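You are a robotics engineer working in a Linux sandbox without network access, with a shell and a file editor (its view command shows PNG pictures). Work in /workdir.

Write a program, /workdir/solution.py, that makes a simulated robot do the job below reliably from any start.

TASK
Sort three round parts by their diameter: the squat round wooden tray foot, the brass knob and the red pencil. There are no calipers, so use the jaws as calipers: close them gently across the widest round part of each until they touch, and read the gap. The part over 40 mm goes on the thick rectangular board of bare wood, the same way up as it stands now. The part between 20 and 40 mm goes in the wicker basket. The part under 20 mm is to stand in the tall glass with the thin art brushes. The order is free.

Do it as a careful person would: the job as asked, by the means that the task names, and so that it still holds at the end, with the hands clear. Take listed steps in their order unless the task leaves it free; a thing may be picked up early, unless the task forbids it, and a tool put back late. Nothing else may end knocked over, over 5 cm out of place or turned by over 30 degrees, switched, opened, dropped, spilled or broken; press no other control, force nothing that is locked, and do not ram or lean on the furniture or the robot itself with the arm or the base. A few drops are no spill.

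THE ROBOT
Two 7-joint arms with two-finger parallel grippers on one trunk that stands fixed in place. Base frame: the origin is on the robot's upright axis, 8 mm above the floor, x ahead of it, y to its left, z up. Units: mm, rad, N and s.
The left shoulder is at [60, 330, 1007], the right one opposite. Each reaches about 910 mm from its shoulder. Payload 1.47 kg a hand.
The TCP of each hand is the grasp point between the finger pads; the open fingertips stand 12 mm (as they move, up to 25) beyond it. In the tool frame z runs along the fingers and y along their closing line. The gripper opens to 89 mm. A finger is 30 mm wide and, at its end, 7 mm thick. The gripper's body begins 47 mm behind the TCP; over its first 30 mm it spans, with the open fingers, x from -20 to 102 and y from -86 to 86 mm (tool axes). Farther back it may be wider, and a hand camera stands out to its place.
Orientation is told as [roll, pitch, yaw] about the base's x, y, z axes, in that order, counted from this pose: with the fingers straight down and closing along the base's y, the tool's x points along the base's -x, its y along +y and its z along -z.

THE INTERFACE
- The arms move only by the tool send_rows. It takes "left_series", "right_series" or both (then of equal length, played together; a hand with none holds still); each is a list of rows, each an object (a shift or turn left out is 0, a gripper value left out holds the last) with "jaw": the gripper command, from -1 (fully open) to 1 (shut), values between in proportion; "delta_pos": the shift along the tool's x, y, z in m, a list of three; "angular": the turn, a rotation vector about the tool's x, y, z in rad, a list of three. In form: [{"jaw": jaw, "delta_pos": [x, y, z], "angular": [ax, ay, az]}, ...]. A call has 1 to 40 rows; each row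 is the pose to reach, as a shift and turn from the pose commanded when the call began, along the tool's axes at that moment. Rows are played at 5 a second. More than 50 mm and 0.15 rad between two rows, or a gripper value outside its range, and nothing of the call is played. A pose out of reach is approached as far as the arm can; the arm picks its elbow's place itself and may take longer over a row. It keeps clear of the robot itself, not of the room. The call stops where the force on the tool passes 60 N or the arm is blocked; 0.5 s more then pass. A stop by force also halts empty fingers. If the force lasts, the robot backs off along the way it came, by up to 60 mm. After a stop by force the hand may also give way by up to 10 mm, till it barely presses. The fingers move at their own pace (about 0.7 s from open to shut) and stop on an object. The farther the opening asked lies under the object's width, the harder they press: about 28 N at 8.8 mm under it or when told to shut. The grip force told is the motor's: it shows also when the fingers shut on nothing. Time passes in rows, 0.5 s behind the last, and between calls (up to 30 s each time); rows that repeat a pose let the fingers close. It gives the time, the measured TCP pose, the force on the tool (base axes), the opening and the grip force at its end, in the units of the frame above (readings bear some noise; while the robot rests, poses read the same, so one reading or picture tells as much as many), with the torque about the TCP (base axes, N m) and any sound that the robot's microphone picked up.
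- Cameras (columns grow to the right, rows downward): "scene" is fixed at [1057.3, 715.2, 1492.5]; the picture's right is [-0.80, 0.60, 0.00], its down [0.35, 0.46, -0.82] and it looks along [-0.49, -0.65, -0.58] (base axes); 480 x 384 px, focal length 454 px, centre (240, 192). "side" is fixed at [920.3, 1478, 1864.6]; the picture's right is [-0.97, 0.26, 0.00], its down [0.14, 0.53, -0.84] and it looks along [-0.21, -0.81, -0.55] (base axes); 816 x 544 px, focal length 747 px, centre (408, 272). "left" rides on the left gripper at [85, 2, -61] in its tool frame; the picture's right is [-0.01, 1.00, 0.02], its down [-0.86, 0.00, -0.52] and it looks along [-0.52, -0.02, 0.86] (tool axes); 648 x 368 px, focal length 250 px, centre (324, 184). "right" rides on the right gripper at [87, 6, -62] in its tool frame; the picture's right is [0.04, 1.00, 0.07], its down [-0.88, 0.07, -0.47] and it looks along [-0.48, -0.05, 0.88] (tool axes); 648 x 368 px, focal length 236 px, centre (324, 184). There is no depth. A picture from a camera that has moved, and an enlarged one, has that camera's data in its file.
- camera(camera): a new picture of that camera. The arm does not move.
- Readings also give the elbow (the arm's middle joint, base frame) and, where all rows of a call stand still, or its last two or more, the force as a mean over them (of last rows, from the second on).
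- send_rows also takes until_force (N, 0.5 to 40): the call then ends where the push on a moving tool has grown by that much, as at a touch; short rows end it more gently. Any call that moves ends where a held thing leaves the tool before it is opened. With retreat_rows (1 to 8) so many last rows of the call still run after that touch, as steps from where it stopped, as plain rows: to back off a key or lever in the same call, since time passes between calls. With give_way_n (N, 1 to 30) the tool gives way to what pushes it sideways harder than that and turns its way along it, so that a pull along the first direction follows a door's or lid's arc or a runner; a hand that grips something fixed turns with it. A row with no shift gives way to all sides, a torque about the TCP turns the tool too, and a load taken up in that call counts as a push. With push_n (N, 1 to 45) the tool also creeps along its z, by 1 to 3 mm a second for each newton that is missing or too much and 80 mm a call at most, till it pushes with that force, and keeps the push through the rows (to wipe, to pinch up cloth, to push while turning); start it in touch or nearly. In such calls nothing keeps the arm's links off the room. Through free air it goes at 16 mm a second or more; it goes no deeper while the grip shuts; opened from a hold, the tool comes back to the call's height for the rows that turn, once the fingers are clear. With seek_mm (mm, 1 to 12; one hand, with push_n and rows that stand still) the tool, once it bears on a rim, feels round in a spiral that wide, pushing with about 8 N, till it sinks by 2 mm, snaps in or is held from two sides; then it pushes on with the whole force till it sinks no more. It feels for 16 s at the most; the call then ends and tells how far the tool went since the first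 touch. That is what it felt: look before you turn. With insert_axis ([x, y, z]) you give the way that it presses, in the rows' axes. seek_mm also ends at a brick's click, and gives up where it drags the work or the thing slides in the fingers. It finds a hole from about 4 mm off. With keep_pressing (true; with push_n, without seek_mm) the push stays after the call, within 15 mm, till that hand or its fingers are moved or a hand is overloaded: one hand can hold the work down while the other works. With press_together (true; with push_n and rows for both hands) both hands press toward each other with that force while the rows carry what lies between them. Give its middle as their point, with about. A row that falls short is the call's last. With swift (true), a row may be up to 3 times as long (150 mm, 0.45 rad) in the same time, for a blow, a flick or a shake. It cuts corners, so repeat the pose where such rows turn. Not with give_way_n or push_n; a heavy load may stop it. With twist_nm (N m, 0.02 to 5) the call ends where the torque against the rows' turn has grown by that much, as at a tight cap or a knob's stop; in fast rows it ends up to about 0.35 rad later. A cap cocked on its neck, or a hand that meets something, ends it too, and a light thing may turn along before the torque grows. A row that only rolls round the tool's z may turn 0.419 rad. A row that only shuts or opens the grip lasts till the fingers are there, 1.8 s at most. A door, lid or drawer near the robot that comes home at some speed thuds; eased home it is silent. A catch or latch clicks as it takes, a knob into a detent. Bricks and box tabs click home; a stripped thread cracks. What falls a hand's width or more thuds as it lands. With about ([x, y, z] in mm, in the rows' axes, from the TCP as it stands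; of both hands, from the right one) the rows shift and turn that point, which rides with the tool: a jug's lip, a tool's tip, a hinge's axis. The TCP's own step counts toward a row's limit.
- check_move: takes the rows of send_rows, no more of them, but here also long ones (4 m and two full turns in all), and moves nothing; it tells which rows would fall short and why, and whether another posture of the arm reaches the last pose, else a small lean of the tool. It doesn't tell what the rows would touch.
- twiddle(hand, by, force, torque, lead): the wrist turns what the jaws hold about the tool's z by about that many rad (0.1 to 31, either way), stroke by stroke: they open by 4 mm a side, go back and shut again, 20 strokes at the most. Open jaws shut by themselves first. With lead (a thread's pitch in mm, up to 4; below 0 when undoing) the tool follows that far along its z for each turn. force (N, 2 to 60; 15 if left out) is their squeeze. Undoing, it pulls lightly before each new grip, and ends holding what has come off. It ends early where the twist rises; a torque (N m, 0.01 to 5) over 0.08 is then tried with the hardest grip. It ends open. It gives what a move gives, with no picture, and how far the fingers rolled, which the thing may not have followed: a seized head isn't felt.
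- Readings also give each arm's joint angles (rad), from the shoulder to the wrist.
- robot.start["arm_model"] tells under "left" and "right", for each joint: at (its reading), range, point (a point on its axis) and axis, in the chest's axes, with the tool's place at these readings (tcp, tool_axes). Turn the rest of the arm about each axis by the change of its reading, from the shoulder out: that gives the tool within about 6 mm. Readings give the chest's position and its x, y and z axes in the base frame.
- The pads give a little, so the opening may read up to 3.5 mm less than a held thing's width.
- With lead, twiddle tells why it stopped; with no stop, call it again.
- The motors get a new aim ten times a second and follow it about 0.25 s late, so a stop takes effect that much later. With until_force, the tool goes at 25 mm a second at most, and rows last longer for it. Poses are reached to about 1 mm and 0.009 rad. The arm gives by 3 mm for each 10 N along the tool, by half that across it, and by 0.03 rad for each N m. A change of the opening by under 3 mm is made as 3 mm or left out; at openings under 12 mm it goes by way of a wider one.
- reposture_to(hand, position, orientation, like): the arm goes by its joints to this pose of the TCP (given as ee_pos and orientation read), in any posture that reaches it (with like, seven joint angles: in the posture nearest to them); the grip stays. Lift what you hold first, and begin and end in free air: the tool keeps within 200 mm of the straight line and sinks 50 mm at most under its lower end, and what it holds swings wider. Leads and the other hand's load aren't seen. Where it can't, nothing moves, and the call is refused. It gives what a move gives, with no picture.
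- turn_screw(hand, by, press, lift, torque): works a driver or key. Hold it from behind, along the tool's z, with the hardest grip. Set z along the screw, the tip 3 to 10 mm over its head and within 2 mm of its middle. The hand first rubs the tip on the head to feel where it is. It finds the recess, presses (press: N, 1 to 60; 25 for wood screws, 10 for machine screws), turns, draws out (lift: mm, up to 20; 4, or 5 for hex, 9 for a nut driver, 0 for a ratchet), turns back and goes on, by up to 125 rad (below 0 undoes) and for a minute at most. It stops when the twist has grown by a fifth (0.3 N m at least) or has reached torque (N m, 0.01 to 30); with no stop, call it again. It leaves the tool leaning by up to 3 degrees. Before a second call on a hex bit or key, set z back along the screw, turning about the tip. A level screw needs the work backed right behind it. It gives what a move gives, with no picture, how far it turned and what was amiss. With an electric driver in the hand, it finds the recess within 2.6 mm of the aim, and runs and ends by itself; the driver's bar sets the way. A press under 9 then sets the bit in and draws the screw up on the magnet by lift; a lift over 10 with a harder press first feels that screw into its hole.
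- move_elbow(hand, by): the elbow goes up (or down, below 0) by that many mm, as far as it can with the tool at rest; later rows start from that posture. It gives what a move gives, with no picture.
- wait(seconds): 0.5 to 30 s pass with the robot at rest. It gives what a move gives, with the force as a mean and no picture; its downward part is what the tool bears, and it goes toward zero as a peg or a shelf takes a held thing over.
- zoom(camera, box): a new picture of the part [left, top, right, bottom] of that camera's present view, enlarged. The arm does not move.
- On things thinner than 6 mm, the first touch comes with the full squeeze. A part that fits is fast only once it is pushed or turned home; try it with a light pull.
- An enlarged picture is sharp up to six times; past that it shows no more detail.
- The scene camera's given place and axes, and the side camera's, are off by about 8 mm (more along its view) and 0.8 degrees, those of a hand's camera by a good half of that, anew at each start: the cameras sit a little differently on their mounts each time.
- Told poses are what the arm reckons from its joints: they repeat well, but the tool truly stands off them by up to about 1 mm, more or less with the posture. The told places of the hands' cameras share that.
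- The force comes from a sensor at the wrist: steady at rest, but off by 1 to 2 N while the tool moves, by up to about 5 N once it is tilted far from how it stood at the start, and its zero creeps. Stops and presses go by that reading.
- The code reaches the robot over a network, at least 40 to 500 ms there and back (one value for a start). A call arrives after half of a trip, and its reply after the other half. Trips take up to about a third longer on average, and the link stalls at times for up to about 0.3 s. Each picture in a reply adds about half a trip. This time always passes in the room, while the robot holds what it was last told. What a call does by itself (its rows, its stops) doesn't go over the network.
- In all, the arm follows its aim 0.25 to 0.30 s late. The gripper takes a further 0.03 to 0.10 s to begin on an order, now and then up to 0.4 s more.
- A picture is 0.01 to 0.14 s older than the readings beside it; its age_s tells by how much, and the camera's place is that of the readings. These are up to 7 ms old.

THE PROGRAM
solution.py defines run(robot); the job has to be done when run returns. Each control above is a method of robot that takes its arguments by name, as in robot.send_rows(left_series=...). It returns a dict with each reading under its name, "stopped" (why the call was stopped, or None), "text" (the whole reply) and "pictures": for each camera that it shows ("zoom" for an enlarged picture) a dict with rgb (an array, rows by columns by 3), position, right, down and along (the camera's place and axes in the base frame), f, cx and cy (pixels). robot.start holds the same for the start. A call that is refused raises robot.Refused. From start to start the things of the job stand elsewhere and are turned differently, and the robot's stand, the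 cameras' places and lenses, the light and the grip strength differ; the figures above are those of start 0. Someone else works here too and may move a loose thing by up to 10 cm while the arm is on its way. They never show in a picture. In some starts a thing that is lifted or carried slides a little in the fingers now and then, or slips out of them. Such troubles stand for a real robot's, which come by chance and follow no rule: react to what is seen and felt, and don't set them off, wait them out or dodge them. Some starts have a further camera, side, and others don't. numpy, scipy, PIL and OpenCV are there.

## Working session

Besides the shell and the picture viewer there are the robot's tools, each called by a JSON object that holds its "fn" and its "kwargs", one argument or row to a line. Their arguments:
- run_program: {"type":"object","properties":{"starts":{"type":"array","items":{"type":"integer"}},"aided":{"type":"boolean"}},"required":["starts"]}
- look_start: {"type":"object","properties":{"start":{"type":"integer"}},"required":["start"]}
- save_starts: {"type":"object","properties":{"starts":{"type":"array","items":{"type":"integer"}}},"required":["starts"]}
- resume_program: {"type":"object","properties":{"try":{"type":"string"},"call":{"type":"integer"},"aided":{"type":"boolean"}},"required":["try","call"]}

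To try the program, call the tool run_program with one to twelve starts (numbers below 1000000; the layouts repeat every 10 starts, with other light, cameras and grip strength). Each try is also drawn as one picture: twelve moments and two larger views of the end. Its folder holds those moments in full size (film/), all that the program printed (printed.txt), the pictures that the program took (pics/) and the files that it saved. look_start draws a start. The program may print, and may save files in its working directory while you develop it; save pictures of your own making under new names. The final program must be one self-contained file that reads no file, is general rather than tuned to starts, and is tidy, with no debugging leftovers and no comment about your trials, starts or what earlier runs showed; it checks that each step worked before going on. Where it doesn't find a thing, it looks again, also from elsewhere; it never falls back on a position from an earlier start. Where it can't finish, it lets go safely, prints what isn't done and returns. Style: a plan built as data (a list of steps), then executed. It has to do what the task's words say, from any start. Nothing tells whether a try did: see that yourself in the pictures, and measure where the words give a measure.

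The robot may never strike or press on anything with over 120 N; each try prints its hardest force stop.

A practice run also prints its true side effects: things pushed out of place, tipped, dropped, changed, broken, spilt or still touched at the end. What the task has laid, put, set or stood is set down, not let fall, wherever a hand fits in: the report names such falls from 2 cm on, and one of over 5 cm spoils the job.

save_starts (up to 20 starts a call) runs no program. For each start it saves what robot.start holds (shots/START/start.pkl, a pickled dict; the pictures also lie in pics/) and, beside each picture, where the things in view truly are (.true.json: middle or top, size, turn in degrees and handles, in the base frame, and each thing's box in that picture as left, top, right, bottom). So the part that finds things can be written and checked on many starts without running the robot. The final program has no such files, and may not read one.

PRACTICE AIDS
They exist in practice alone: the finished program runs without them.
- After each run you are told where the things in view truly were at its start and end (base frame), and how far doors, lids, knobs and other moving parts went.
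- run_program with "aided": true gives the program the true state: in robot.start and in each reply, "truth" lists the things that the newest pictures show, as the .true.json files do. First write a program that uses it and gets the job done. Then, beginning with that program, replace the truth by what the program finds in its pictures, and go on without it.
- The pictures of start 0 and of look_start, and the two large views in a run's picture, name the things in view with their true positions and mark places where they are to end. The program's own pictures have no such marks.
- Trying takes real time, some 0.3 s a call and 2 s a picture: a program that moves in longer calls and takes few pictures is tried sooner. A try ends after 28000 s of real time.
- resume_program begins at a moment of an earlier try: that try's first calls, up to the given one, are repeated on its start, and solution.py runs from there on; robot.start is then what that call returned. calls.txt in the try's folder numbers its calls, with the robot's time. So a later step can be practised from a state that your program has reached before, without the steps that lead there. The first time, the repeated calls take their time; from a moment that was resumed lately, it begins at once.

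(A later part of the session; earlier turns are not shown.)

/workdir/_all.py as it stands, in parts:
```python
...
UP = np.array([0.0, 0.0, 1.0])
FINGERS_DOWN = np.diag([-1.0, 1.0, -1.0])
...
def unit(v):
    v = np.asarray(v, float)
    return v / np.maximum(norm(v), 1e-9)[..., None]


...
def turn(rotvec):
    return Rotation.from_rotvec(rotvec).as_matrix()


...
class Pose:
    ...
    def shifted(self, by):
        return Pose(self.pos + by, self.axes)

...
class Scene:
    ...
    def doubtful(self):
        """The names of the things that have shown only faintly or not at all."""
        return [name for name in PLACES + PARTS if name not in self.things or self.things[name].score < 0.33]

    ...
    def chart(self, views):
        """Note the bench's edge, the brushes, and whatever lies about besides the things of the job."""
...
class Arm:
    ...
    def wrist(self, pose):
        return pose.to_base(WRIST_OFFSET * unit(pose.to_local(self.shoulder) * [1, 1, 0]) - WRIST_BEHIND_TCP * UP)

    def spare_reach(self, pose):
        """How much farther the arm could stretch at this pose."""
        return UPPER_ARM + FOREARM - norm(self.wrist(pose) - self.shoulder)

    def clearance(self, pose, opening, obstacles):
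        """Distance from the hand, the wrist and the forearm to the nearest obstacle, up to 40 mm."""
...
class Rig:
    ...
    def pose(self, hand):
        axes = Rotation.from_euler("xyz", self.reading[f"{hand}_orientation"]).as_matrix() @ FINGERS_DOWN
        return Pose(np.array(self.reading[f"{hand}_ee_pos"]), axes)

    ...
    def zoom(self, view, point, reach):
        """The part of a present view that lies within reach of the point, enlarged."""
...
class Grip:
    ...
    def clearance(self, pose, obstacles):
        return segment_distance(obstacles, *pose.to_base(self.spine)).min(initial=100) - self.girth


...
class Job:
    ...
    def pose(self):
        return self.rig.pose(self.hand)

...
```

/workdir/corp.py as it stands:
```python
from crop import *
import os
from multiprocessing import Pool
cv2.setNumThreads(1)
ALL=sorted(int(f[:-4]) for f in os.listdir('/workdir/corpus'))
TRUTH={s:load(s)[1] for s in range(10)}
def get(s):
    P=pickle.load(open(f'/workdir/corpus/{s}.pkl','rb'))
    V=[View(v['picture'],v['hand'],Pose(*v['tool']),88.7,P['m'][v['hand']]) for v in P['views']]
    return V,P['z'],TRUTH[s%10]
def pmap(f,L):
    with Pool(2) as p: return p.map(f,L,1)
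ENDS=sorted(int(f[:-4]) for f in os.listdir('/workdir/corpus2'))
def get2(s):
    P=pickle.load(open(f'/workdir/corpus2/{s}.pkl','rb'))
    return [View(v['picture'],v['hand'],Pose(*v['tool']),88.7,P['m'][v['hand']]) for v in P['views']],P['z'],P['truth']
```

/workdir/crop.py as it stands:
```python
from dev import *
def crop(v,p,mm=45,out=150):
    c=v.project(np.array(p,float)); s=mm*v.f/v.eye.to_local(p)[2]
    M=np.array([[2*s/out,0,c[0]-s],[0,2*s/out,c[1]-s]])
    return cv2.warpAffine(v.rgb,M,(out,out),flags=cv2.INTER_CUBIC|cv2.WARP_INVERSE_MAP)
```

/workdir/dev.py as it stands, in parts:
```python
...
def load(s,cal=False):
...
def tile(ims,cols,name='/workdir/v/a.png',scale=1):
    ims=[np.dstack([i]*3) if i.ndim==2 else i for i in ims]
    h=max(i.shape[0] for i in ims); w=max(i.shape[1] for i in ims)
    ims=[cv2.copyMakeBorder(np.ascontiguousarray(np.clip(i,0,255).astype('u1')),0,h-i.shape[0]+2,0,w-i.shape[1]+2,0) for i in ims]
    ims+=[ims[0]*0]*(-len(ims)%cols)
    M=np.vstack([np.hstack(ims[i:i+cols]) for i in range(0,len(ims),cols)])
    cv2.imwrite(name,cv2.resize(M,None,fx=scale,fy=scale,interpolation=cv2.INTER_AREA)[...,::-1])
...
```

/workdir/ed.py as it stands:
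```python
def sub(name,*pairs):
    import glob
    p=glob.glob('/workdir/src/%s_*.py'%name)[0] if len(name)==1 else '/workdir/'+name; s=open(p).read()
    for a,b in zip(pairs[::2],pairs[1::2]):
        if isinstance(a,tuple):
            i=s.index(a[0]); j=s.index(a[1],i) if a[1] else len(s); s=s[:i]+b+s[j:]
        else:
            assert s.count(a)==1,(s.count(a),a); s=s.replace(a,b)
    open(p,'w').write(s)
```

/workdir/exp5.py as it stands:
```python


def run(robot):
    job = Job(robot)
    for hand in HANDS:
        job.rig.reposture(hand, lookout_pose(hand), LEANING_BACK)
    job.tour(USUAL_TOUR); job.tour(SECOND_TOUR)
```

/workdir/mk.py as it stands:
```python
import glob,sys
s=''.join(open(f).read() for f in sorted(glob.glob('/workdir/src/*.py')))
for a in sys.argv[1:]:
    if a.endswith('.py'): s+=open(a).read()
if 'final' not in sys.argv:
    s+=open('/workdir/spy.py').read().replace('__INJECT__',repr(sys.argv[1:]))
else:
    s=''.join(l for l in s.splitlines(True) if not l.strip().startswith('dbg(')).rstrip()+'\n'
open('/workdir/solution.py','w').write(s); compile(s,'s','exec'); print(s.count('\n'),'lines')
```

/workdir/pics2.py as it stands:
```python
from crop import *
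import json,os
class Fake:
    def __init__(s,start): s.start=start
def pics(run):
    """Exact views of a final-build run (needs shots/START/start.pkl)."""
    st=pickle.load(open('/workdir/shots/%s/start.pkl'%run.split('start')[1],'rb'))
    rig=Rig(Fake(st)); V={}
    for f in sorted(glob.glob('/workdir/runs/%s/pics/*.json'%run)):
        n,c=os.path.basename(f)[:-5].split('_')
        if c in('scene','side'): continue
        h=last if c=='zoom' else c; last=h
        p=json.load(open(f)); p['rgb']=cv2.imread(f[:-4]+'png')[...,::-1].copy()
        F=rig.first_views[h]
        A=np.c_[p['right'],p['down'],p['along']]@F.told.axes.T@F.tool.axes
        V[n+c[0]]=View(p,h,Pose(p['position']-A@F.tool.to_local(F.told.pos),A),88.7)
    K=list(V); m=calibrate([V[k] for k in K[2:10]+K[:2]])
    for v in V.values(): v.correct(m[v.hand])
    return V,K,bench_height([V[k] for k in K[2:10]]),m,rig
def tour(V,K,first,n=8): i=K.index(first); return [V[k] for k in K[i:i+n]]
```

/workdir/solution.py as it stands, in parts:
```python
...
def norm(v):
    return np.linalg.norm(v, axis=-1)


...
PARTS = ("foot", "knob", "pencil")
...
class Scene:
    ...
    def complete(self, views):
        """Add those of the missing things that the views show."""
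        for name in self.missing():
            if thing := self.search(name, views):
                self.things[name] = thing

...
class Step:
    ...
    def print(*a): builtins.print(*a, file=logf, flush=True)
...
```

View /workdir/v/a.png

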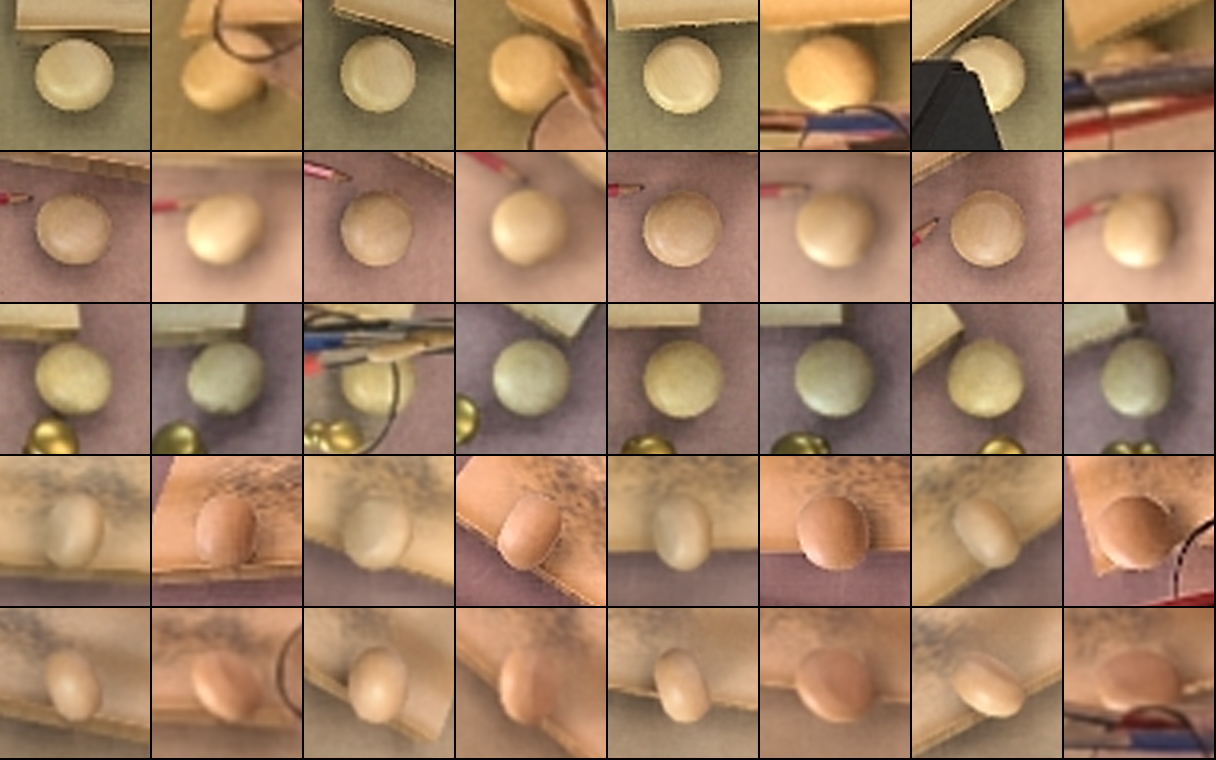

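```bash
cd /workdir && python - <<'E'
from ed import sub
sub('h','"It slipped out of the fingers on the way; the cameras cannot tell which way up it landed."','"It slipped out of the fingers on the way, and which way up it landed is not checked."')
E
cat > t40.py <<'E'
from corp import *
D=pickle.load(open('o35.pkl','rb'))
def f(s):
    V,z,T=get(s); sc=Scene(z,{k:t for k,t in D[s][0].items() if k not in('foot','knob')}); sc.complete(V[:8]); d=sc.doubtful()
    if d and len(V)>8: sc.complete(V[8:]); sc.complete(V)
    return s,d,[(sc.things[n].score,norm(sc.things[n].pos[:2]-T[n]['centre'][:2])) if n in sc.things else (0,999) for n in PARTS]
R=pmap(f,ALL); print([(s,d) for s,d,_ in R if d]); print(np.percentile([np.ravel(r[2]) for r in R],[0,5,50,95,100],axis=0))
E
export OMP_NUM_THREADS=1 OPENBLAS_NUM_THREADS=1; python t40.py; python mk.py final;  awk 'length>120{print FILENAME": "FNR": "length}' solution.py
```

```text
[(33, ['pencil']), (4363, ['glass']), (15373, ['pencil'])]
[[0.48 0.06 0.54 0.03 0.31 0.27]
 [0.55 0.31 0.57 0.21 0.37 0.61]
 [0.67 1.15 0.63 1.11 0.48 1.72]
 [0.78 2.51 0.69 2.84 0.59 3.38]
 [0.79 3.63 0.71 3.41 0.67 4.77]]
1546 lines
```

{"fn": "run_program", "kwargs": {
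  "starts": [23080,24181,25282,26383,27484,28585,29686,30787,31888,32989]
}}

```text
start 23080: the program ran to its end; ended at 380 s after 180 calls; force stops 0; side effects: none; picture: runs/025_start23080/film.png
truly, at the start (base frame, mm): wooden tray foot middle [629.0, 223.0, 795.0], turned -133.0 degrees; sample board middle [802.0, 234.0, 791.0], turned -86.0 degrees; spare drawer knob middle [560.0, 122.0, 796.0], turned -33.0 degrees; wicker basket middle [708.0, -203.0, 830.0], turned -176.0 degrees; pencil middle [547.0, 388.0, 786.0], turned 94.0 degrees; tall glass middle [669.0, 144.0, 853.0], turned -107.0 degrees
truly, at the end (base frame, mm): wooden tray foot middle [801.0, 235.0, 813.0], turned -144.0 degrees; sample board middle [802.0, 234.0, 791.0], turned -86.0 degrees; spare drawer knob middle [709.0, -202.0, 804.0], turned -63.0 degrees; wicker basket middle [708.0, -203.0, 830.0], turned -176.0 degrees; pencil middle [670.0, 149.0, 873.0], turned -148.0 degrees; tall glass middle [669.0, 144.0, 853.0], turned -107.0 degrees
The foot gauges 45.2 mm, so it goes to the board.
The foot is now at the board.
The knob gauges 28.8 mm, so it goes to the basket.
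The knob is now at the basket.
The pencil gauges 7.2 mm, so it goes to the glass.
The pencil is now at the glass.
All three parts are sorted.

start 24181: the program ran to its end; ended at 504 s after 234 calls; force stops 0; side effects: none; picture: runs/025_start24181/film.png
truly, at the start (base frame, mm): wooden tray foot middle [552.0, 27.0, 810.0], turned -101.0 degrees; sample board middle [799.0, 21.0, 806.0], turned -96.0 degrees; spare drawer knob middle [577.0, 86.0, 811.0], turned -139.0 degrees; wicker basket middle [611.0, -417.0, 846.0], turned -88.0 degrees; pencil middle [706.0, 141.0, 801.0], turned -85.0 degrees; tall glass middle [602.0, -166.0, 876.0], turned 145.0 degrees; art brush middle [580.0, -171.0, 930.0], turned -165.0 degrees; art brush middle [581.0, -159.0, 930.0], turned 163.0 degrees; art brush middle [591.0, -186.0, 930.0], turned -116.0 degrees; art brush middle [604.0, -186.0, 928.0], turned -121.0 degrees
truly, at the end (base frame, mm): wooden tray foot middle [799.0, 21.0, 828.0], turned -16.0 degrees; sample board middle [799.0, 21.0, 806.0], turned -96.0 degrees; spare drawer knob middle [613.0, -416.0, 818.0], turned 175.0 degrees; wicker basket middle [611.0, -417.0, 846.0], turned -88.0 degrees; pencil middle [591.0, -155.0, 900.0], turned -16.0 degrees; tall glass middle [602.0, -166.0, 876.0], turned 145.0 degrees
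The foot gauges 45.7 mm, so it goes to the board.
The foot is now at the board.
The knob gauges 32.4 mm, so it goes to the basket.
The knob is now at the basket.
The pencil gauges 7.9 mm, so it goes to the glass.
Trouble at step 'carry': stopped in row 9 (left hand): the held thing left the tool; the commanded pose is now the measured one
The pencil is now at the bench.
Trouble at step 'lift': stopped in row 5 (left hand): the held thing left the tool; the commanded pose is now the measured one
The pencil is now at the bench.
The pencil is now at the glass.
All three parts are sorted.

start 25282: the program ran to its end; ended at 337 s after 161 calls; force stops 0; side effects: none; picture: runs/025_start25282/film.png
truly, at the start (base frame, mm): wooden tray foot middle [516.0, -83.0, 804.0], turned -105.0 degrees; sample board middle [762.0, 69.0, 800.0], turned -94.0 degrees; spare drawer knob middle [523.0, 74.0, 805.0], turned -40.0 degrees; wicker basket middle [580.0, -378.0, 838.0], turned -82.0 degrees; pencil middle [725.0, 226.0, 795.0], turned -1.0 degrees; tall glass middle [642.0, 107.0, 871.0], turned -68.0 degrees; art brush middle [651.0, 126.0, 924.0], turned 26.0 degrees; art brush middle [662.0, 119.0, 926.0], turned 30.0 degrees; art brush middle [656.0, 90.0, 926.0], turned -50.0 degrees; art brush middle [664.0, 100.0, 926.0], turned -18.0 degrees
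truly, at the end (base frame, mm): wooden tray foot middle [743.0, 61.0, 822.0], turned -79.0 degrees; sample board middle [762.0, 69.0, 800.0], turned -94.0 degrees; spare drawer knob middle [581.0, -380.0, 812.0], turned -55.0 degrees; wicker basket middle [580.0, -378.0, 838.0], turned -82.0 degrees; pencil middle [638.0, 120.0, 896.0], turned -106.0 degrees; tall glass middle [642.0, 107.0, 871.0], turned -68.0 degrees
The foot gauges 45.6 mm, so it goes to the board.
The foot is now at the board.
The knob gauges 29.6 mm, so it goes to the basket.
The knob is now at the basket.
The pencil gauges 8.1 mm, so it goes to the glass.
The pencil is now at the glass.
All three parts are sorted.

start 26383: the program ran to its end; ended at 622 s after 310 calls; force stops 0; side effects: none; picture: runs/025_start26383/film.png
truly, at the start (base frame, mm): wooden tray foot middle [558.0, 94.0, 797.0], turned 29.0 degrees; sample board middle [780.0, 102.0, 793.0], turned -89.0 degrees; spare drawer knob middle [642.0, 29.0, 798.0], turned -165.0 degrees; wicker basket middle [677.0, -346.0, 827.0], turned 87.0 degrees; pencil middle [540.0, 326.0, 788.0], turned 109.0 degrees; tall glass middle [659.0, 145.0, 860.0], turned -43.0 degrees; art brush middle [659.0, 165.0, 910.0], turned 51.0 degrees; art brush middle [672.0, 163.0, 912.0], turned 55.0 degrees; art brush middle [678.0, 136.0, 912.0], turned -24.0 degrees; art brush middle [681.0, 148.0, 912.0], turned 8.0 degrees
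truly, at the end (base frame, mm): wooden tray foot middle [780.0, 102.0, 815.0], turned 45.0 degrees; sample board middle [780.0, 102.0, 793.0], turned -89.0 degrees; spare drawer knob middle [658.0, -345.0, 805.0], turned 95.0 degrees; wicker basket middle [677.0, -346.0, 827.0], turned 87.0 degrees; pencil middle [650.0, 156.0, 883.0], turned 74.0 degrees; tall glass middle [659.0, 145.0, 860.0], turned -43.0 degrees
Trouble at step 'gauge': the jaws met nothing
The foot is now at the bench.
The knob gauges 30.4 mm, so it goes to the basket.
Trouble at step 'carry': stopped in row 11 (right hand): the held thing left the tool; the commanded pose is now the measured one
The knob is now at the bench.
The pencil gauges 7.7 mm, so it goes to the glass.
The pencil is now at the glass.
The foot gauges 45.5 mm, so it goes to the board.
The foot is now at the board.
The knob is now at the basket.
All three parts are sorted.

start 27484: the program ran to its end; ended at 341 s after 162 calls; force stops 0; side effects: none; picture: runs/025_start27484/film.png
truly, at the start (base frame, mm): wooden tray foot middle [543.0, 33.0, 809.0], turned 151.0 degrees; sample board middle [768.0, 221.0, 805.0], turned -84.0 degrees; spare drawer knob middle [570.0, 199.0, 809.0], turned 160.0 degrees; wicker basket middle [695.0, -365.0, 842.0], turned -48.0 degrees; pencil middle [566.0, 325.0, 800.0], turned -14.0 degrees; tall glass middle [652.0, -47.0, 871.0], turned -180.0 degrees; art brush middle [632.0, -54.0, 923.0], turned -161.0 degrees; art brush middle [638.0, -64.0, 923.0], turned -130.0 degrees; art brush middle [655.0, -69.0, 923.0], turned -83.0 degrees; art brush middle [666.0, -62.0, 921.0], turned -86.0 degrees
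truly, at the end (base frame, mm): wooden tray foot middle [764.0, 221.0, 827.0], turned 157.0 degrees; sample board middle [768.0, 221.0, 805.0], turned -84.0 degrees; spare drawer knob middle [696.0, -365.0, 816.0], turned 115.0 degrees; wicker basket middle [695.0, -365.0, 842.0], turned -48.0 degrees; pencil middle [654.0, -46.0, 893.0], turned 105.0 degrees; tall glass middle [652.0, -47.0, 871.0], turned -180.0 degrees; ink pad middle [796.0, 454.0, 804.0], turned -126.0 degrees
The foot gauges 45.7 mm, so it goes to the board.
The foot is now at the board.
The knob gauges 31.3 mm, so it goes to the basket.
The knob is now at the basket.
The pencil gauges 7.6 mm, so it goes to the glass.
The pencil is now at the glass.
All three parts are sorted.

start 28585: the program ran to its end; ended at 344 s after 166 calls; force stops 0; side effects: none; picture: runs/025_start28585/film.png
truly, at the start (base frame, mm): wooden tray foot middle [526.0, 41.0, 802.0], turned 6.0 degrees; sample board middle [774.0, 79.0, 798.0], turned -91.0 degrees; spare drawer knob middle [531.0, 141.0, 802.0], turned -166.0 degrees; wicker basket middle [660.0, -320.0, 833.0], turned -91.0 degrees; pencil middle [606.0, 303.0, 793.0], turned 26.0 degrees; tall glass middle [555.0, -105.0, 864.0], turned 174.0 degrees; art brush middle [534.0, -109.0, 915.0], turned -168.0 degrees; art brush middle [539.0, -120.0, 915.0], turned -136.0 degrees; art brush middle [556.0, -127.0, 915.0], turned -88.0 degrees; art brush middle [567.0, -121.0, 913.0], turned -91.0 degrees
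truly, at the end (base frame, mm): wooden tray foot middle [772.0, 78.0, 821.0], turned 20.0 degrees; sample board middle [774.0, 79.0, 798.0], turned -91.0 degrees; spare drawer knob middle [661.0, -320.0, 809.0], turned 149.0 degrees; wicker basket middle [660.0, -320.0, 833.0], turned -91.0 degrees; pencil middle [551.0, -115.0, 887.0], turned 71.0 degrees; tall glass middle [555.0, -105.0, 864.0], turned 174.0 degrees
truly, parts that move: dryer fan turns from 0 (shut) to 360 (open) degrees: -0 at the start, -0 to -0 on the way, -0 at the end
The foot gauges 45.6 mm, so it goes to the board.
The foot is now at the board.
The knob gauges 29.2 mm, so it goes to the basket.
The knob is now at the basket.
The pencil gauges 7.7 mm, so it goes to the glass.
The pencil is now at the glass.
All three parts are sorted.

start 29686: the program ran to its end; ended at 449 s after 191 calls; force stops 0; side effects: none; picture: runs/025_start29686/film.png
truly, at the start (base frame, mm): wooden tray foot middle [595.0, 184.0, 800.0], turned 168.0 degrees; sample board middle [828.0, 89.0, 796.0], turned -96.0 degrees; spare drawer knob middle [676.0, 88.0, 800.0], turned 67.0 degrees; wicker basket middle [642.0, -465.0, 836.0], turned 2.0 degrees; pencil middle [758.0, 355.0, 791.0], turned -168.0 degrees; tall glass middle [577.0, 56.0, 865.0], turned -96.0 degrees; art brush middle [581.0, 34.0, 918.0], turned -78.0 degrees; art brush middle [593.0, 68.0, 916.0], turned -2.0 degrees; art brush middle [600.0, 56.0, 918.0], turned 2.0 degrees; art brush middle [592.0, 39.0, 918.0], turned -46.0 degrees
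truly, at the end (base frame, mm): wooden tray foot middle [827.0, 90.0, 818.0], turned 163.0 degrees; sample board middle [828.0, 89.0, 796.0], turned -96.0 degrees; spare drawer knob middle [641.0, -465.0, 808.0], turned 97.0 degrees; wicker basket middle [642.0, -465.0, 836.0], turned 2.0 degrees; pencil middle [573.0, 40.0, 890.0], turned -64.0 degrees; tall glass middle [577.0, 56.0, 865.0], turned -96.0 degrees
The foot gauges 45.6 mm, so it goes to the board.
The foot is now at the board.
The knob gauges 30.0 mm, so it goes to the basket.
The knob is now at the bench.
The pencil gauges 7.6 mm, so it goes to the glass.
The pencil is now at the glass.
The knob is now at the basket.
All three parts are sorted.

start 30787: the program ran to its end; ended at 414 s after 164 calls; force stops 0; side effects: none; picture: runs/025_start30787/film.png
truly, at the start (base frame, mm): wooden tray foot middle [615.0, 125.0, 793.0], turned -170.0 degrees; sample board middle [761.0, 177.0, 789.0], turned -89.0 degrees; spare drawer knob middle [524.0, 196.0, 795.0], turned -98.0 degrees; wicker basket middle [672.0, -302.0, 823.0], turned -174.0 degrees; pencil middle [659.0, 300.0, 784.0], turned 82.0 degrees; tall glass middle [651.0, -8.0, 857.0], turned 74.0 degrees; art brush middle [629.0, -4.0, 909.0], turned 171.0 degrees; art brush middle [633.0, -17.0, 907.0], turned 168.0 degrees; art brush middle [639.0, 11.0, 909.0], turned 124.0 degrees; art brush middle [651.0, 14.0, 909.0], turned 93.0 degrees
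truly, at the end (base frame, mm): wooden tray foot middle [759.0, 177.0, 811.0], turned -168.0 degrees; sample board middle [761.0, 177.0, 789.0], turned -89.0 degrees; spare drawer knob middle [670.0, -302.0, 801.0], turned -144.0 degrees; wicker basket middle [672.0, -302.0, 823.0], turned -174.0 degrees; pencil middle [653.0, -7.0, 881.0], turned -135.0 degrees; tall glass middle [652.0, -13.0, 857.0], turned 84.0 degrees
The foot gauges 45.2 mm, so it goes to the board.
The foot is now at the board.
The knob gauges 31.6 mm, so it goes to the basket.
The knob is now at the basket.
The pencil gauges 7.6 mm, so it goes to the glass.
The pencil is now at the glass.
All three parts are sorted.

start 31888: the program ran to its end; ended at 490 s after 223 calls; force stops 0; side effects: none; picture: runs/025_start31888/film.png
truly, at the start (base frame, mm): wooden tray foot middle [656.0, 49.0, 796.0], turned 103.0 degrees; sample board middle [795.0, 235.0, 792.0], turned 83.0 degrees; spare drawer knob middle [569.0, 182.0, 796.0], turned -57.0 degrees; wicker basket middle [727.0, -367.0, 827.0], turned 91.0 degrees; pencil middle [615.0, 253.0, 787.0], turned -11.0 degrees; tall glass middle [579.0, -40.0, 863.0], turned 70.0 degrees; art brush middle [556.0, -35.0, 918.0], turned 168.0 degrees; art brush middle [560.0, -48.0, 917.0], turned 164.0 degrees; art brush middle [567.0, -20.0, 918.0], turned 121.0 degrees; art brush middle [580.0, -17.0, 919.0], turned 89.0 degrees
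truly, at the end (base frame, mm): wooden tray foot middle [795.0, 237.0, 814.0], turned 127.0 degrees; sample board middle [795.0, 235.0, 792.0], turned 83.0 degrees; spare drawer knob middle [730.0, -369.0, 803.0], turned -102.0 degrees; wicker basket middle [727.0, -367.0, 827.0], turned 91.0 degrees; pencil middle [592.0, -29.0, 889.0], turned -114.0 degrees; tall glass middle [579.0, -40.0, 863.0], turned 70.0 degrees
The foot gauges 45.6 mm, so it goes to the board.
The foot is now at the board.
Trouble at step 'gauge': the jaws met nothing
The knob is now at the bench.
The pencil gauges 8.4 mm, so it goes to the glass.
The pencil is now at the glass.
Trouble at step 'straddle': stopped in row 19 (right hand): the arm was blocked (forearm on something outside); the commanded pose is now the measured one
The knob is now at the bench.
The knob gauges 29.6 mm, so it goes to the basket.
The knob is now at the basket.
All three parts are sorted.

start 32989: the program ran to its end; ended at 352 s after 168 calls; force stops 0; side effects: none; picture: runs/025_start32989/film.png
truly, at the start (base frame, mm): wooden tray foot middle [736.0, 50.0, 798.0], turned -84.0 degrees; sample board middle [838.0, 36.0, 794.0], turned -97.0 degrees; spare drawer knob middle [669.0, 143.0, 799.0], turned -151.0 degrees; wicker basket middle [634.0, -461.0, 830.0], turned -21.0 degrees; pencil middle [688.0, 265.0, 789.0], turned 0.0 degrees; tall glass middle [692.0, -97.0, 865.0], turned -161.0 degrees; art brush middle [674.0, -110.0, 920.0], turned -143.0 degrees; art brush middle [684.0, -118.0, 920.0], turned -111.0 degrees; art brush middle [703.0, -118.0, 920.0], turned -64.0 degrees; art brush middle [711.0, -107.0, 918.0], turned -67.0 degrees
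truly, at the end (base frame, mm): wooden tray foot middle [837.0, 37.0, 816.0], turned -105.0 degrees; sample board middle [838.0, 36.0, 794.0], turned -97.0 degrees; spare drawer knob middle [634.0, -458.0, 806.0], turned 164.0 degrees; wicker basket middle [634.0, -461.0, 830.0], turned -21.0 degrees; pencil middle [677.0, -100.0, 890.0], turned 49.0 degrees; tall glass middle [692.0, -97.0, 865.0], turned -161.0 degrees
The foot gauges 45.5 mm, so it goes to the board.
The foot is now at the board.
The knob gauges 29.2 mm, so it goes to the basket.
The knob is now at the basket.
The pencil gauges 8.1 mm, so it goes to the glass.
The pencil is now at the glass.
All three parts are sorted.
```

```bash
cd /workdir && cp solution.py keep_final3.py; sed -n 135,185p runs/025_start31888/calls.txt | tr '\n' ';'; ls runs/025_start31888/pics | grep json | tr '\n' ' '; echo; cat exp3.py; sed -n 105,164p runs/025_start30787/calls.txt | tr '\n' ';'; ls runs/025_start30787/pics | grep json | tr '\n' ' '
```

```text
135 288.8 s send_rows;136 291.4 s reposture_to;137 294.6 s reposture_to;138 296.5 s send_rows;139 296.6 s camera;140 296.8 s camera;141 299.3 s send_rows;142 299.5 s camera;143 299.7 s camera;144 301.8 s send_rows;145 302.0 s camera;146 302.2 s camera;147 304.3 s send_rows;148 304.4 s camera;149 304.6 s camera;150 319.9 s reposture_to;151 322.6 s reposture_to;152 324.9 s check_move;153 325.7 s check_move;154 327.2 s send_rows;155 333.5 s send_rows;156 333.6 s camera;157 338.7 s send_rows;158 343.6 s send_rows;159 348.6 s send_rows;160 350.0 s send_rows;161 352.4 s reposture_to;162 355.0 s reposture_to;163 356.9 s send_rows;164 357.0 s camera;165 357.2 s camera;166 359.5 s send_rows;167 359.7 s camera;168 359.9 s camera;169 362.0 s send_rows;170 362.2 s camera;171 362.4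 s camera;172 364.5 s send_rows;173 364.8 s camera;174 365.0 s camera;175 380.7 s reposture_to;176 383.4 s reposture_to;177 385.5 s check_move;178 387.0 s send_rows;179 393.3 s send_rows;180 393.5 s camera;181 398.1 s send_rows;182 402.4 s send_rows;183 403.4 s send_rows;184 405.1 s send_rows;185 406.6 s send_rows;000_left.json 000_right.json 000_scene.json 000_side.json 005_left.json 006_right.json 008_left.json 009_right.json 012_left.json 013_right.json 015_left.json 016_right.json 026_left.json 051_left.json 063_left.json 064_right.json 067_left.json 068_right.json 070_left.json 071_right.json 073_left.json 074_right.json 084_right.json 118_left.json 119_right.json 121_left.json 122_right.json 124_left.json 125_right.json 127_left.json 128_right.json 136_right.json 152_right.json 154_left.json 155_zoom.json 168_left.json 169_right.json 171_left.json 172_right.json 174_left.json 175_right.json 177_left.json 178_right.json 186_right.json 196_left.json 197_right.json 199_left.json 200_right.json 202_left.json 203_right.json 205_left.json 206_right.json 213_right.json 236_right.json 247_left.json 248_right.json 250_left.json 251_right.json 253_left.json 254_right.json 257_left.json 258_right.json 


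_rig_init = Rig.__init__
def _init(self, robot):
    if "arm_model" not in robot.start or "left" not in robot.start.get("pictures", {}) or "right" not in robot.start["pictures"]:
        robot.start = dict(robot.start, arm_model={'left': {'point': [[60.0, 330.0, 0.0]]}, 'right': {'point': [[60.0, -330.0, 0.0]]}}, pictures={h: robot.camera(camera=h)["pictures"][h] for h in HANDS})
    _rig_init(self, robot)
Rig.__init__ = _init
_job_init = Job.__init__
def _jinit(self, robot):
    _job_init(self, robot); self.diameters = {"foot": 45.5, "knob": 31}
Job.__init__ = _jinit
_execute = execute
def execute(job, plan):
    return _execute(job, [s for s in plan if s.part in (None, "pencil")])
105 253.7 s camera;106 268.8 s reposture_to;107 271.9 s reposture_to;108 273.9 s check_move;109 275.7 s send_rows;110 282.9 s send_rows;111 283.3 s camera;112 288.2 s send_rows;113 293.9 s send_rows;114 295.6 s send_rows;115 297.4 s send_rows;116 299.2 s send_rows;117 300.8 s send_rows;118 302.8 s send_rows;119 304.6 s send_rows;120 306.7 s send_rows;121 308.7 s send_rows;122 310.7 s send_rows;123 312.0 s check_move;124 313.2 s check_move;125 321.1 s send_rows;126 321.5 s camera;127 324.8 s send_rows;128 325.2 s camera;129 325.9 s zoom;130 331.6 s send_rows;131 337.0 s send_rows;132 338.6 s send_rows;133 340.3 s send_rows;134 343.7 s send_rows;135 349.0 s send_rows;136 351.0 s send_rows;137 353.9 s reposture_to;138 356.7 s reposture_to;139 358.9 s send_rows;140 359.4 s camera;141 360.1 s camera;142 362.9 s send_rows;143 363.4 s camera;144 364.2 s camera;145 366.9 s send_rows;146 367.4 s camera;147 368.1 s camera;148 370.8 s send_rows;149 371.2 s camera;150 371.9 s camera;151 387.0 s send_rows;152 387.5 s camera;153 388.2 s camera;154 391.5 s send_rows;155 392.0 s camera;156 392.7 s camera;157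 395.5 s send_rows;158 396.0 s camera;159 396.7 s camera;160 399.5 s send_rows;161 400.1 s camera;162 400.8 s camera;163 410.7 s reposture_to;164 413.5 s reposture_to;000_left.json 000_right.json 000_scene.json 000_side.json 005_left.json 006_right.json 009_left.json 010_right.json 012_left.json 013_right.json 016_left.json 017_right.json 027_left.json 053_left.json 066_left.json 067_right.json 070_left.json 071_right.json 074_left.json 075_right.json 077_left.json 078_right.json 088_right.json 109_right.json 121_left.json 122_right.json 125_left.json 126_right.json 128_left.json 129_right.json 131_left.json 132_right.json 139_right.json 157_right.json 159_left.json 160_zoom.json 173_left.json 174_right.json 176_left.json 177_right.json 179_left.json 180_right.json 182_left.json 183_right.json 186_left.json 187_right.json 189_left.json 190_right.json 192_left.json 193_right.json 195_left.json 196_right.json 
```

View /workdir/runs/025_start31888/film.png

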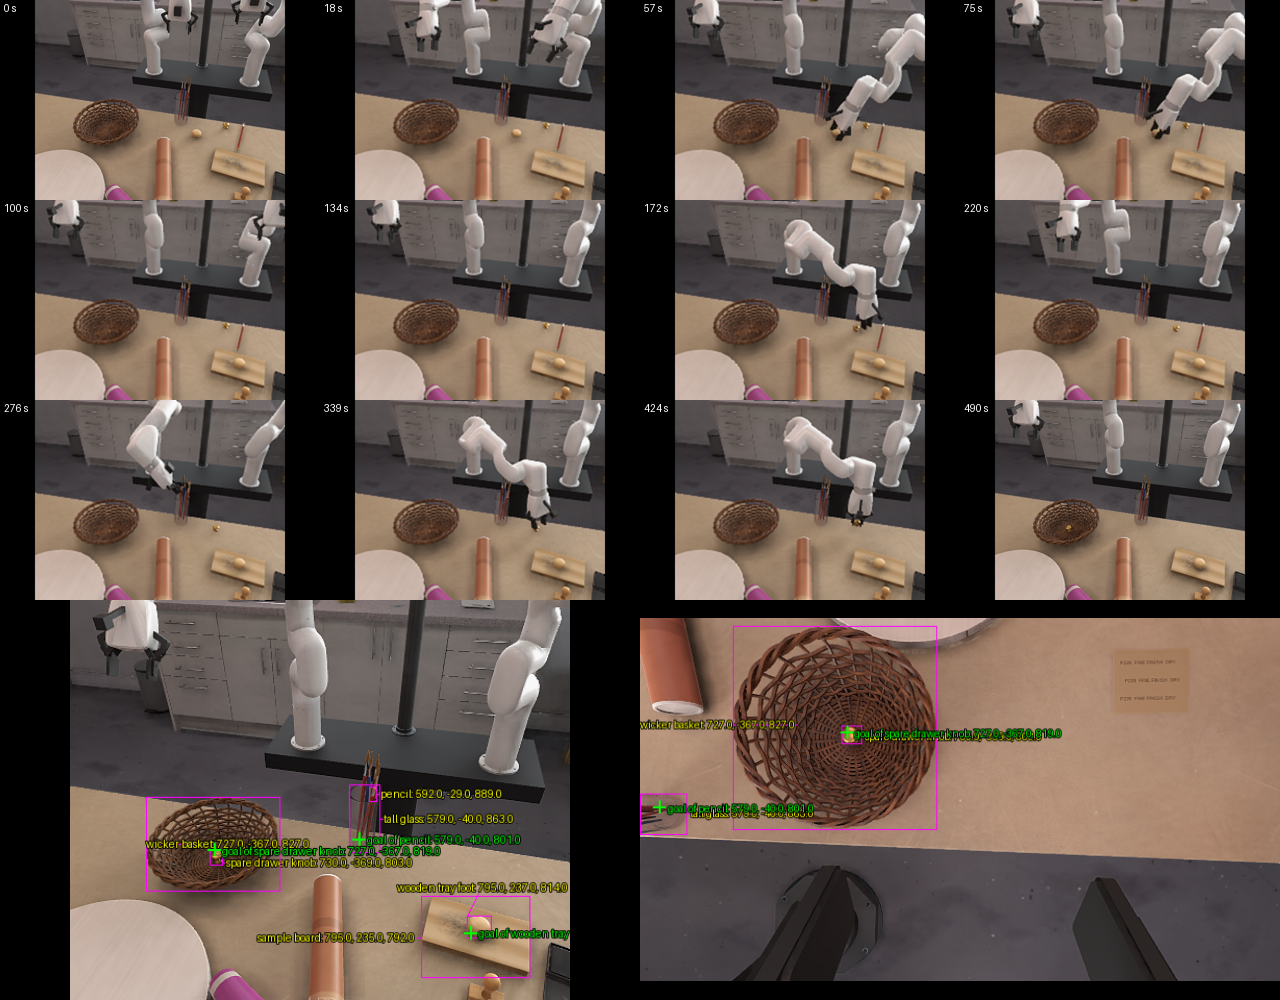

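{"fn": "save_starts", "kwargs": {
  "starts": [31888,30787]
}}

```text
shots/31888: start.pkl, pics/000_scene.true.json, pics/000_right.true.json, pics/000_left.true.json, pics/000_side.true.json
shots/30787: start.pkl, pics/000_scene.true.json, pics/000_right.true.json, pics/000_left.true.json, pics/000_side.true.json
```

```bash
cd /workdir && cat > solution.py <<'E'
import numpy as np, pickle
def run(robot):
    s = robot.start
    print(s["text"][:1500])
    out = {"start": s}
    for cam in ("scene", "side"):
        p = robot.camera(camera=cam)["pictures"][cam]
        d = np.array([580, -30, 1020.]) - p["position"]
        z = d @ p["along"]; u = p["cx"] + p["f"] * (d @ p["right"]) / z; v = p["cy"] + p["f"] * (d @ p["down"]) / z
        r = 220 * p["f"] / z
        robot.zoom(camera=cam, box=[int(u - 1.3 * r), int(v - r), int(u + 1.3 * r), int(v + r)])
    r = robot.move_elbow(hand="right", by=100)
    print(r["text"][:1200])
    pickle.dump(out, open("st.pkl", "wb"))
E
```

```text
(no output)
```

{"fn": "resume_program", "kwargs": {
  "try": "025_start31888",
  "call": 157,
  "aided": true
}}

```text
start 31888: the program ran to its end; ended at 341 s after 5 calls; force stops 0; side effects: brush jar art brush1 is still touched; picture: runs/027_start31888/film.png
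truly, at the start (base frame, mm): wooden tray foot middle [656.0, 49.0, 796.0], turned 103.0 degrees; sample board middle [795.0, 235.0, 792.0], turned 83.0 degrees; spare drawer knob middle [569.0, 182.0, 796.0], turned -57.0 degrees; wicker basket middle [727.0, -367.0, 827.0], turned 91.0 degrees; pencil middle [615.0, 253.0, 787.0], turned -11.0 degrees; tall glass middle [579.0, -40.0, 863.0], turned 70.0 degrees; art brush middle [556.0, -35.0, 918.0], turned 168.0 degrees; art brush middle [560.0, -48.0, 917.0], turned 164.0 degrees; art brush middle [567.0, -20.0, 918.0], turned 121.0 degrees; art brush middle [580.0, -17.0, 919.0], turned 89.0 degrees
truly, at the end (base frame, mm): wooden tray foot middle [795.0, 237.0, 814.0], turned 127.0 degrees; sample board middle [795.0, 235.0, 792.0], turned 83.0 degrees; spare drawer knob middle [599.0, 136.0, 796.0], turned -57.0 degrees; wicker basket middle [727.0, -367.0, 827.0], turned 91.0 degrees; pencil middle [591.0, -28.0, 889.0], turned -109.0 degrees; tall glass middle [579.0, -39.0, 864.0], turned 70.0 degrees; art brush middle [570.0, -18.0, 918.0], turned 127.0 degrees; art brush middle [563.0, -23.0, 919.0], turned 149.0 degrees; art brush middle [556.0, -34.0, 919.0], turned 164.0 degrees; art brush middle [559.0, -47.0, 917.0], turned 163.0 degrees; tube cap middle [757.0, -85.0, 814.0], turned 103.0 degrees; rubber stamp middle [932.0, 249.0, 821.0], turned -96.0 degrees; ink pad middle [867.0, 415.0, 791.0], turned -102.0 degrees
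time: 338.7
left_ee_pos: [600.0, 559.9, 1200.1]
left_orientation: [-0.002, 0.52, 3.138]
left_ft_force: [0.4, -0.2, 0.2]
left_torque: [0.03, 0.05, 0.02]
left_width: 88.8
left_gripper_force: 0.0
left_joint angles: [-0.986, 0.059, 0.522, 1.497, 0.218, 1.131, -0.52]
left_elbow: [117.2, 368.0, 1297.1]
right_ee_pos: [611.1, 142.7, 847.7]
right_orientation: [0.009, 0.258, -2.351]
right_ft_force: [0.1, 0.0, -0.1]
right_torque: [0.0, 0.01, 0.01]
right_width: 50.0
right_gripper_force: 0.0
right_joint angles: [0.236, 1.004, 0.796, 1.197, -0.784, 0.963, 0.276]
right_elbow: [311.0, -230.9, 1133.0]
right joints allow a turn about the tool's z of: [3.316, -3.316]
the right forearm leant on something, up to 55 N
chest position: [-0.2, 0.1, 1007.1]
chest axes: [[1.0, 0.0, 0.0001], [0.0, 1.0, 0.0], [-0.0001, 0.0, 1.0]]
hardest press of base, trunk or arm so far: 54 N
stops so far: 1
stopped in row 19 (right hand): the arm was blocked (forearm on something outside); the commanded pose is now the measured one
time: 340.9
left_ee_pos: [599.9, 560.1, 1200.1]
left_orientation: [-0.002, 0.52, 3.138]
left_ft_force: [0.4, -0.4, 0.0]
left_torque: [0.05, 0.05, 0.04]
left_width: 88.8
left_gripper_force: 0.1
left_joint angles: [-0.986, 0.059, 0.522, 1.497, 0.218, 1.131, -0.52]
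left_elbow: [117.2, 368.0, 1297.1]
right_ee_pos: [611.4, 144.0, 850.9]
right_orientation: [0.007, 0.262, -2.351]
right_ft_force: [0.2, 0.5, -0.2]
right_torque: [-0.06, 0.02, -0.01]
right_width: 50.0
right_gripper_force: 0.1
right_joint angles: [0.466, 0.869, 0.374, 1.227, -0.353, 0.841, 0.091]
right_elbow: [279.8, -198.2, 1159.0]
right hand out of reach, approached as far as the arm can: row 1
the right forearm leant on something, up to 12 N
chest position: [-0.2, 0.1, 1007.1]
chest axes: [[1.0, 0.0, 0.0001], [0.0, 1.0, 0.0], [-0.0001, 0.0, 1.0]]
hardest press of base, trunk or arm so far: 54 N
stops so far: 1
```

```bash
cd /workdir && cp keep_final3.py solution.py; ls runs/027_start31888/pics; cat > fk.py <<'E'
from pics2 import *
def fk(model,q,chest=np.array([0,0,1007.2])):
    R,t=np.eye(3),np.zeros(3); P=[];A=[]
    for p,a,q0,qi in zip(np.array(model['point']),np.array(model['axis']),model['at'],q):
        P.append(R@p+t+chest); A.append(R@a); Ri=turn(unit(a)*(qi-q0)); R,t=R@Ri,R@(p-Ri@p)+t
    return np.array(P),np.array(A),R@np.array(model['tcp'])+t+chest
E
cat > t41.py <<'E'
from fk import *
V,K,z,m,rig=pics('025_start31888'); M=rig.reading['arm_model']['right']; print({k:np.round(v,2).tolist() for k,v in M.items()})
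for q in ([0.236, 1.004, 0.796, 1.197, -0.784, 0.963, 0.276],[0.466, 0.869, 0.374, 1.227, -0.353, 0.841, 0.091]):
    P,A,t=fk(M,q); print(np.c_[P,A],t)
vs=tour(V,K,'168l'); sc=Scene(z); sc.complete(vs); sc.chart(vs); print(sc.things['glass'],sc.things['knob'].pos)
B=sc.brushes; print(B[B[:,2]>B[:,2].max()-1][::3].round())
arm=rig.arms['right']; pose=Pose(np.array([611.1,142.7,847.7]),Rotation.from_euler('xyz',[0.009,0.258,-2.351]).as_matrix()@FINGERS_DOWN)
print(arm.shoulder,arm.wrist(pose),arm.spare_reach(pose),arm.clearance(pose,50,B),arm.clearance(pose.shifted(-40*UP),50,B))
import glob
tile([cv2.imread(f)[...,::-1] for f in sorted(glob.glob('runs/027_start31888/pics/*zoom.png'))],2)
E
python t41.py
```

```text
190_scene.json
190_scene.png
191_zoom.json
191_zoom.png
192_side.json
192_side.png
193_zoom.json
193_zoom.pngTraceback (most recent call last):
  File "/workdir/t41.py", line 2, in <module>
    V,K,z,m,rig=pics('025_start31888'); M=rig.reading['arm_model']['right']; print({k:np.round(v,2).tolist() for k,v in M.items()})
                                                                                      ~~~~~~~~^^^^^
    return _wrapfunc(a, 'round', decimals=decimals, out=out)
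    return _wrapit(obj, method, *args, **kwds)
    result = getattr(arr, method)(*args, **kwds)
numpy._core._exceptions._UFuncOutputCastingError: Cannot cast ufunc 'multiply' output from dtype('float64') to dtype('bool') with casting rule 'same_kind'
```

View /workdir/v/a.png

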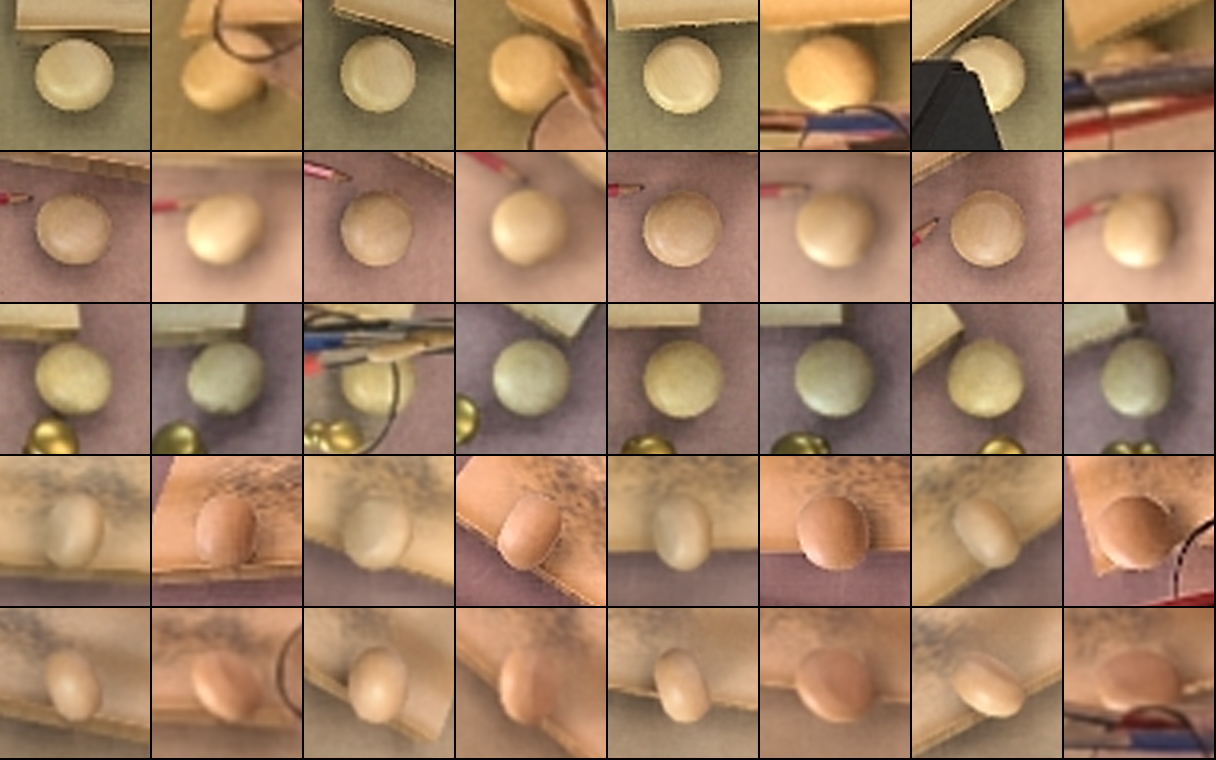

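```bash
cd /workdir && sed -i 's/print({k:np.round(v,2).tolist() for k,v in M.items()})/print(list(M),M["range"])/' t41.py && python t41.py
```

```text
['at', 'range', 'point', 'axis', 'slides', 'tcp', 'tool_axes'] [[-3.05433, 3.05433], [-2.02458, 2.05949], [-3.05433, 3.05433], [-0.05236, 3.15905], [-3.05433, 3.05433], [-1.65806, 3.10669], [-3.05433, 3.05433]]
[[  60.   -330.   1007.2     0.      0.      1.  ]
 [  60.   -330.   1007.2    -0.23    0.97    0.  ]
 [ 300.3  -272.19 1164.51    0.82    0.2     0.54]
 [ 310.79 -231.13 1133.51   -0.54    0.59    0.6 ]
 [ 530.09   35.15 1067.92    0.48    0.8    -0.35]
 [ 530.09   35.15 1067.92   -0.87    0.49   -0.08]
 [ 583.06  116.93  992.59    0.19    0.17   -0.97]] [610.89 143.04 847.74]
[[  60.   -330.   1007.2     0.      0.      1.  ]
 [  60.   -330.   1007.2    -0.45    0.89    0.  ]
 [ 259.87 -229.45 1196.34    0.68    0.34    0.65]
 [ 279.52 -198.17 1159.04   -0.63    0.73    0.28]
 [ 518.5    43.21 1069.98    0.58    0.68   -0.45]
 [ 518.5    43.21 1069.98   -0.77    0.64   -0.03]
 [ 583.15  117.43  995.97    0.19    0.18   -0.97]] [611.34 144.28 851.32]
Thing(name='glass', pos=array([579.13, -40.3 , 784.  ]), radius=np.float64(33.37479201550989), height=np.float64(160.04280824547405), length=0.0, yaw=0.0, pitch=0.0, score=np.float64(0.55479659017505)) [599.28 135.89 784.  ]
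[[ 605.  -15. 1040.]
 [ 597.   -9. 1040.]
 [ 579.   -4. 1040.]
 [ 564.   -8. 1040.]
 [ 556.  -13. 1040.]
 [ 544.  -34. 1040.]
 [ 543.  -43. 1040.]
 [ 545.  -53. 1040.]]
[  59.83 -329.91 1007.1 ] [ 509.1    51.99 1067.14] 56.298382430419565 32.36999613601286 28.509908734853212
```

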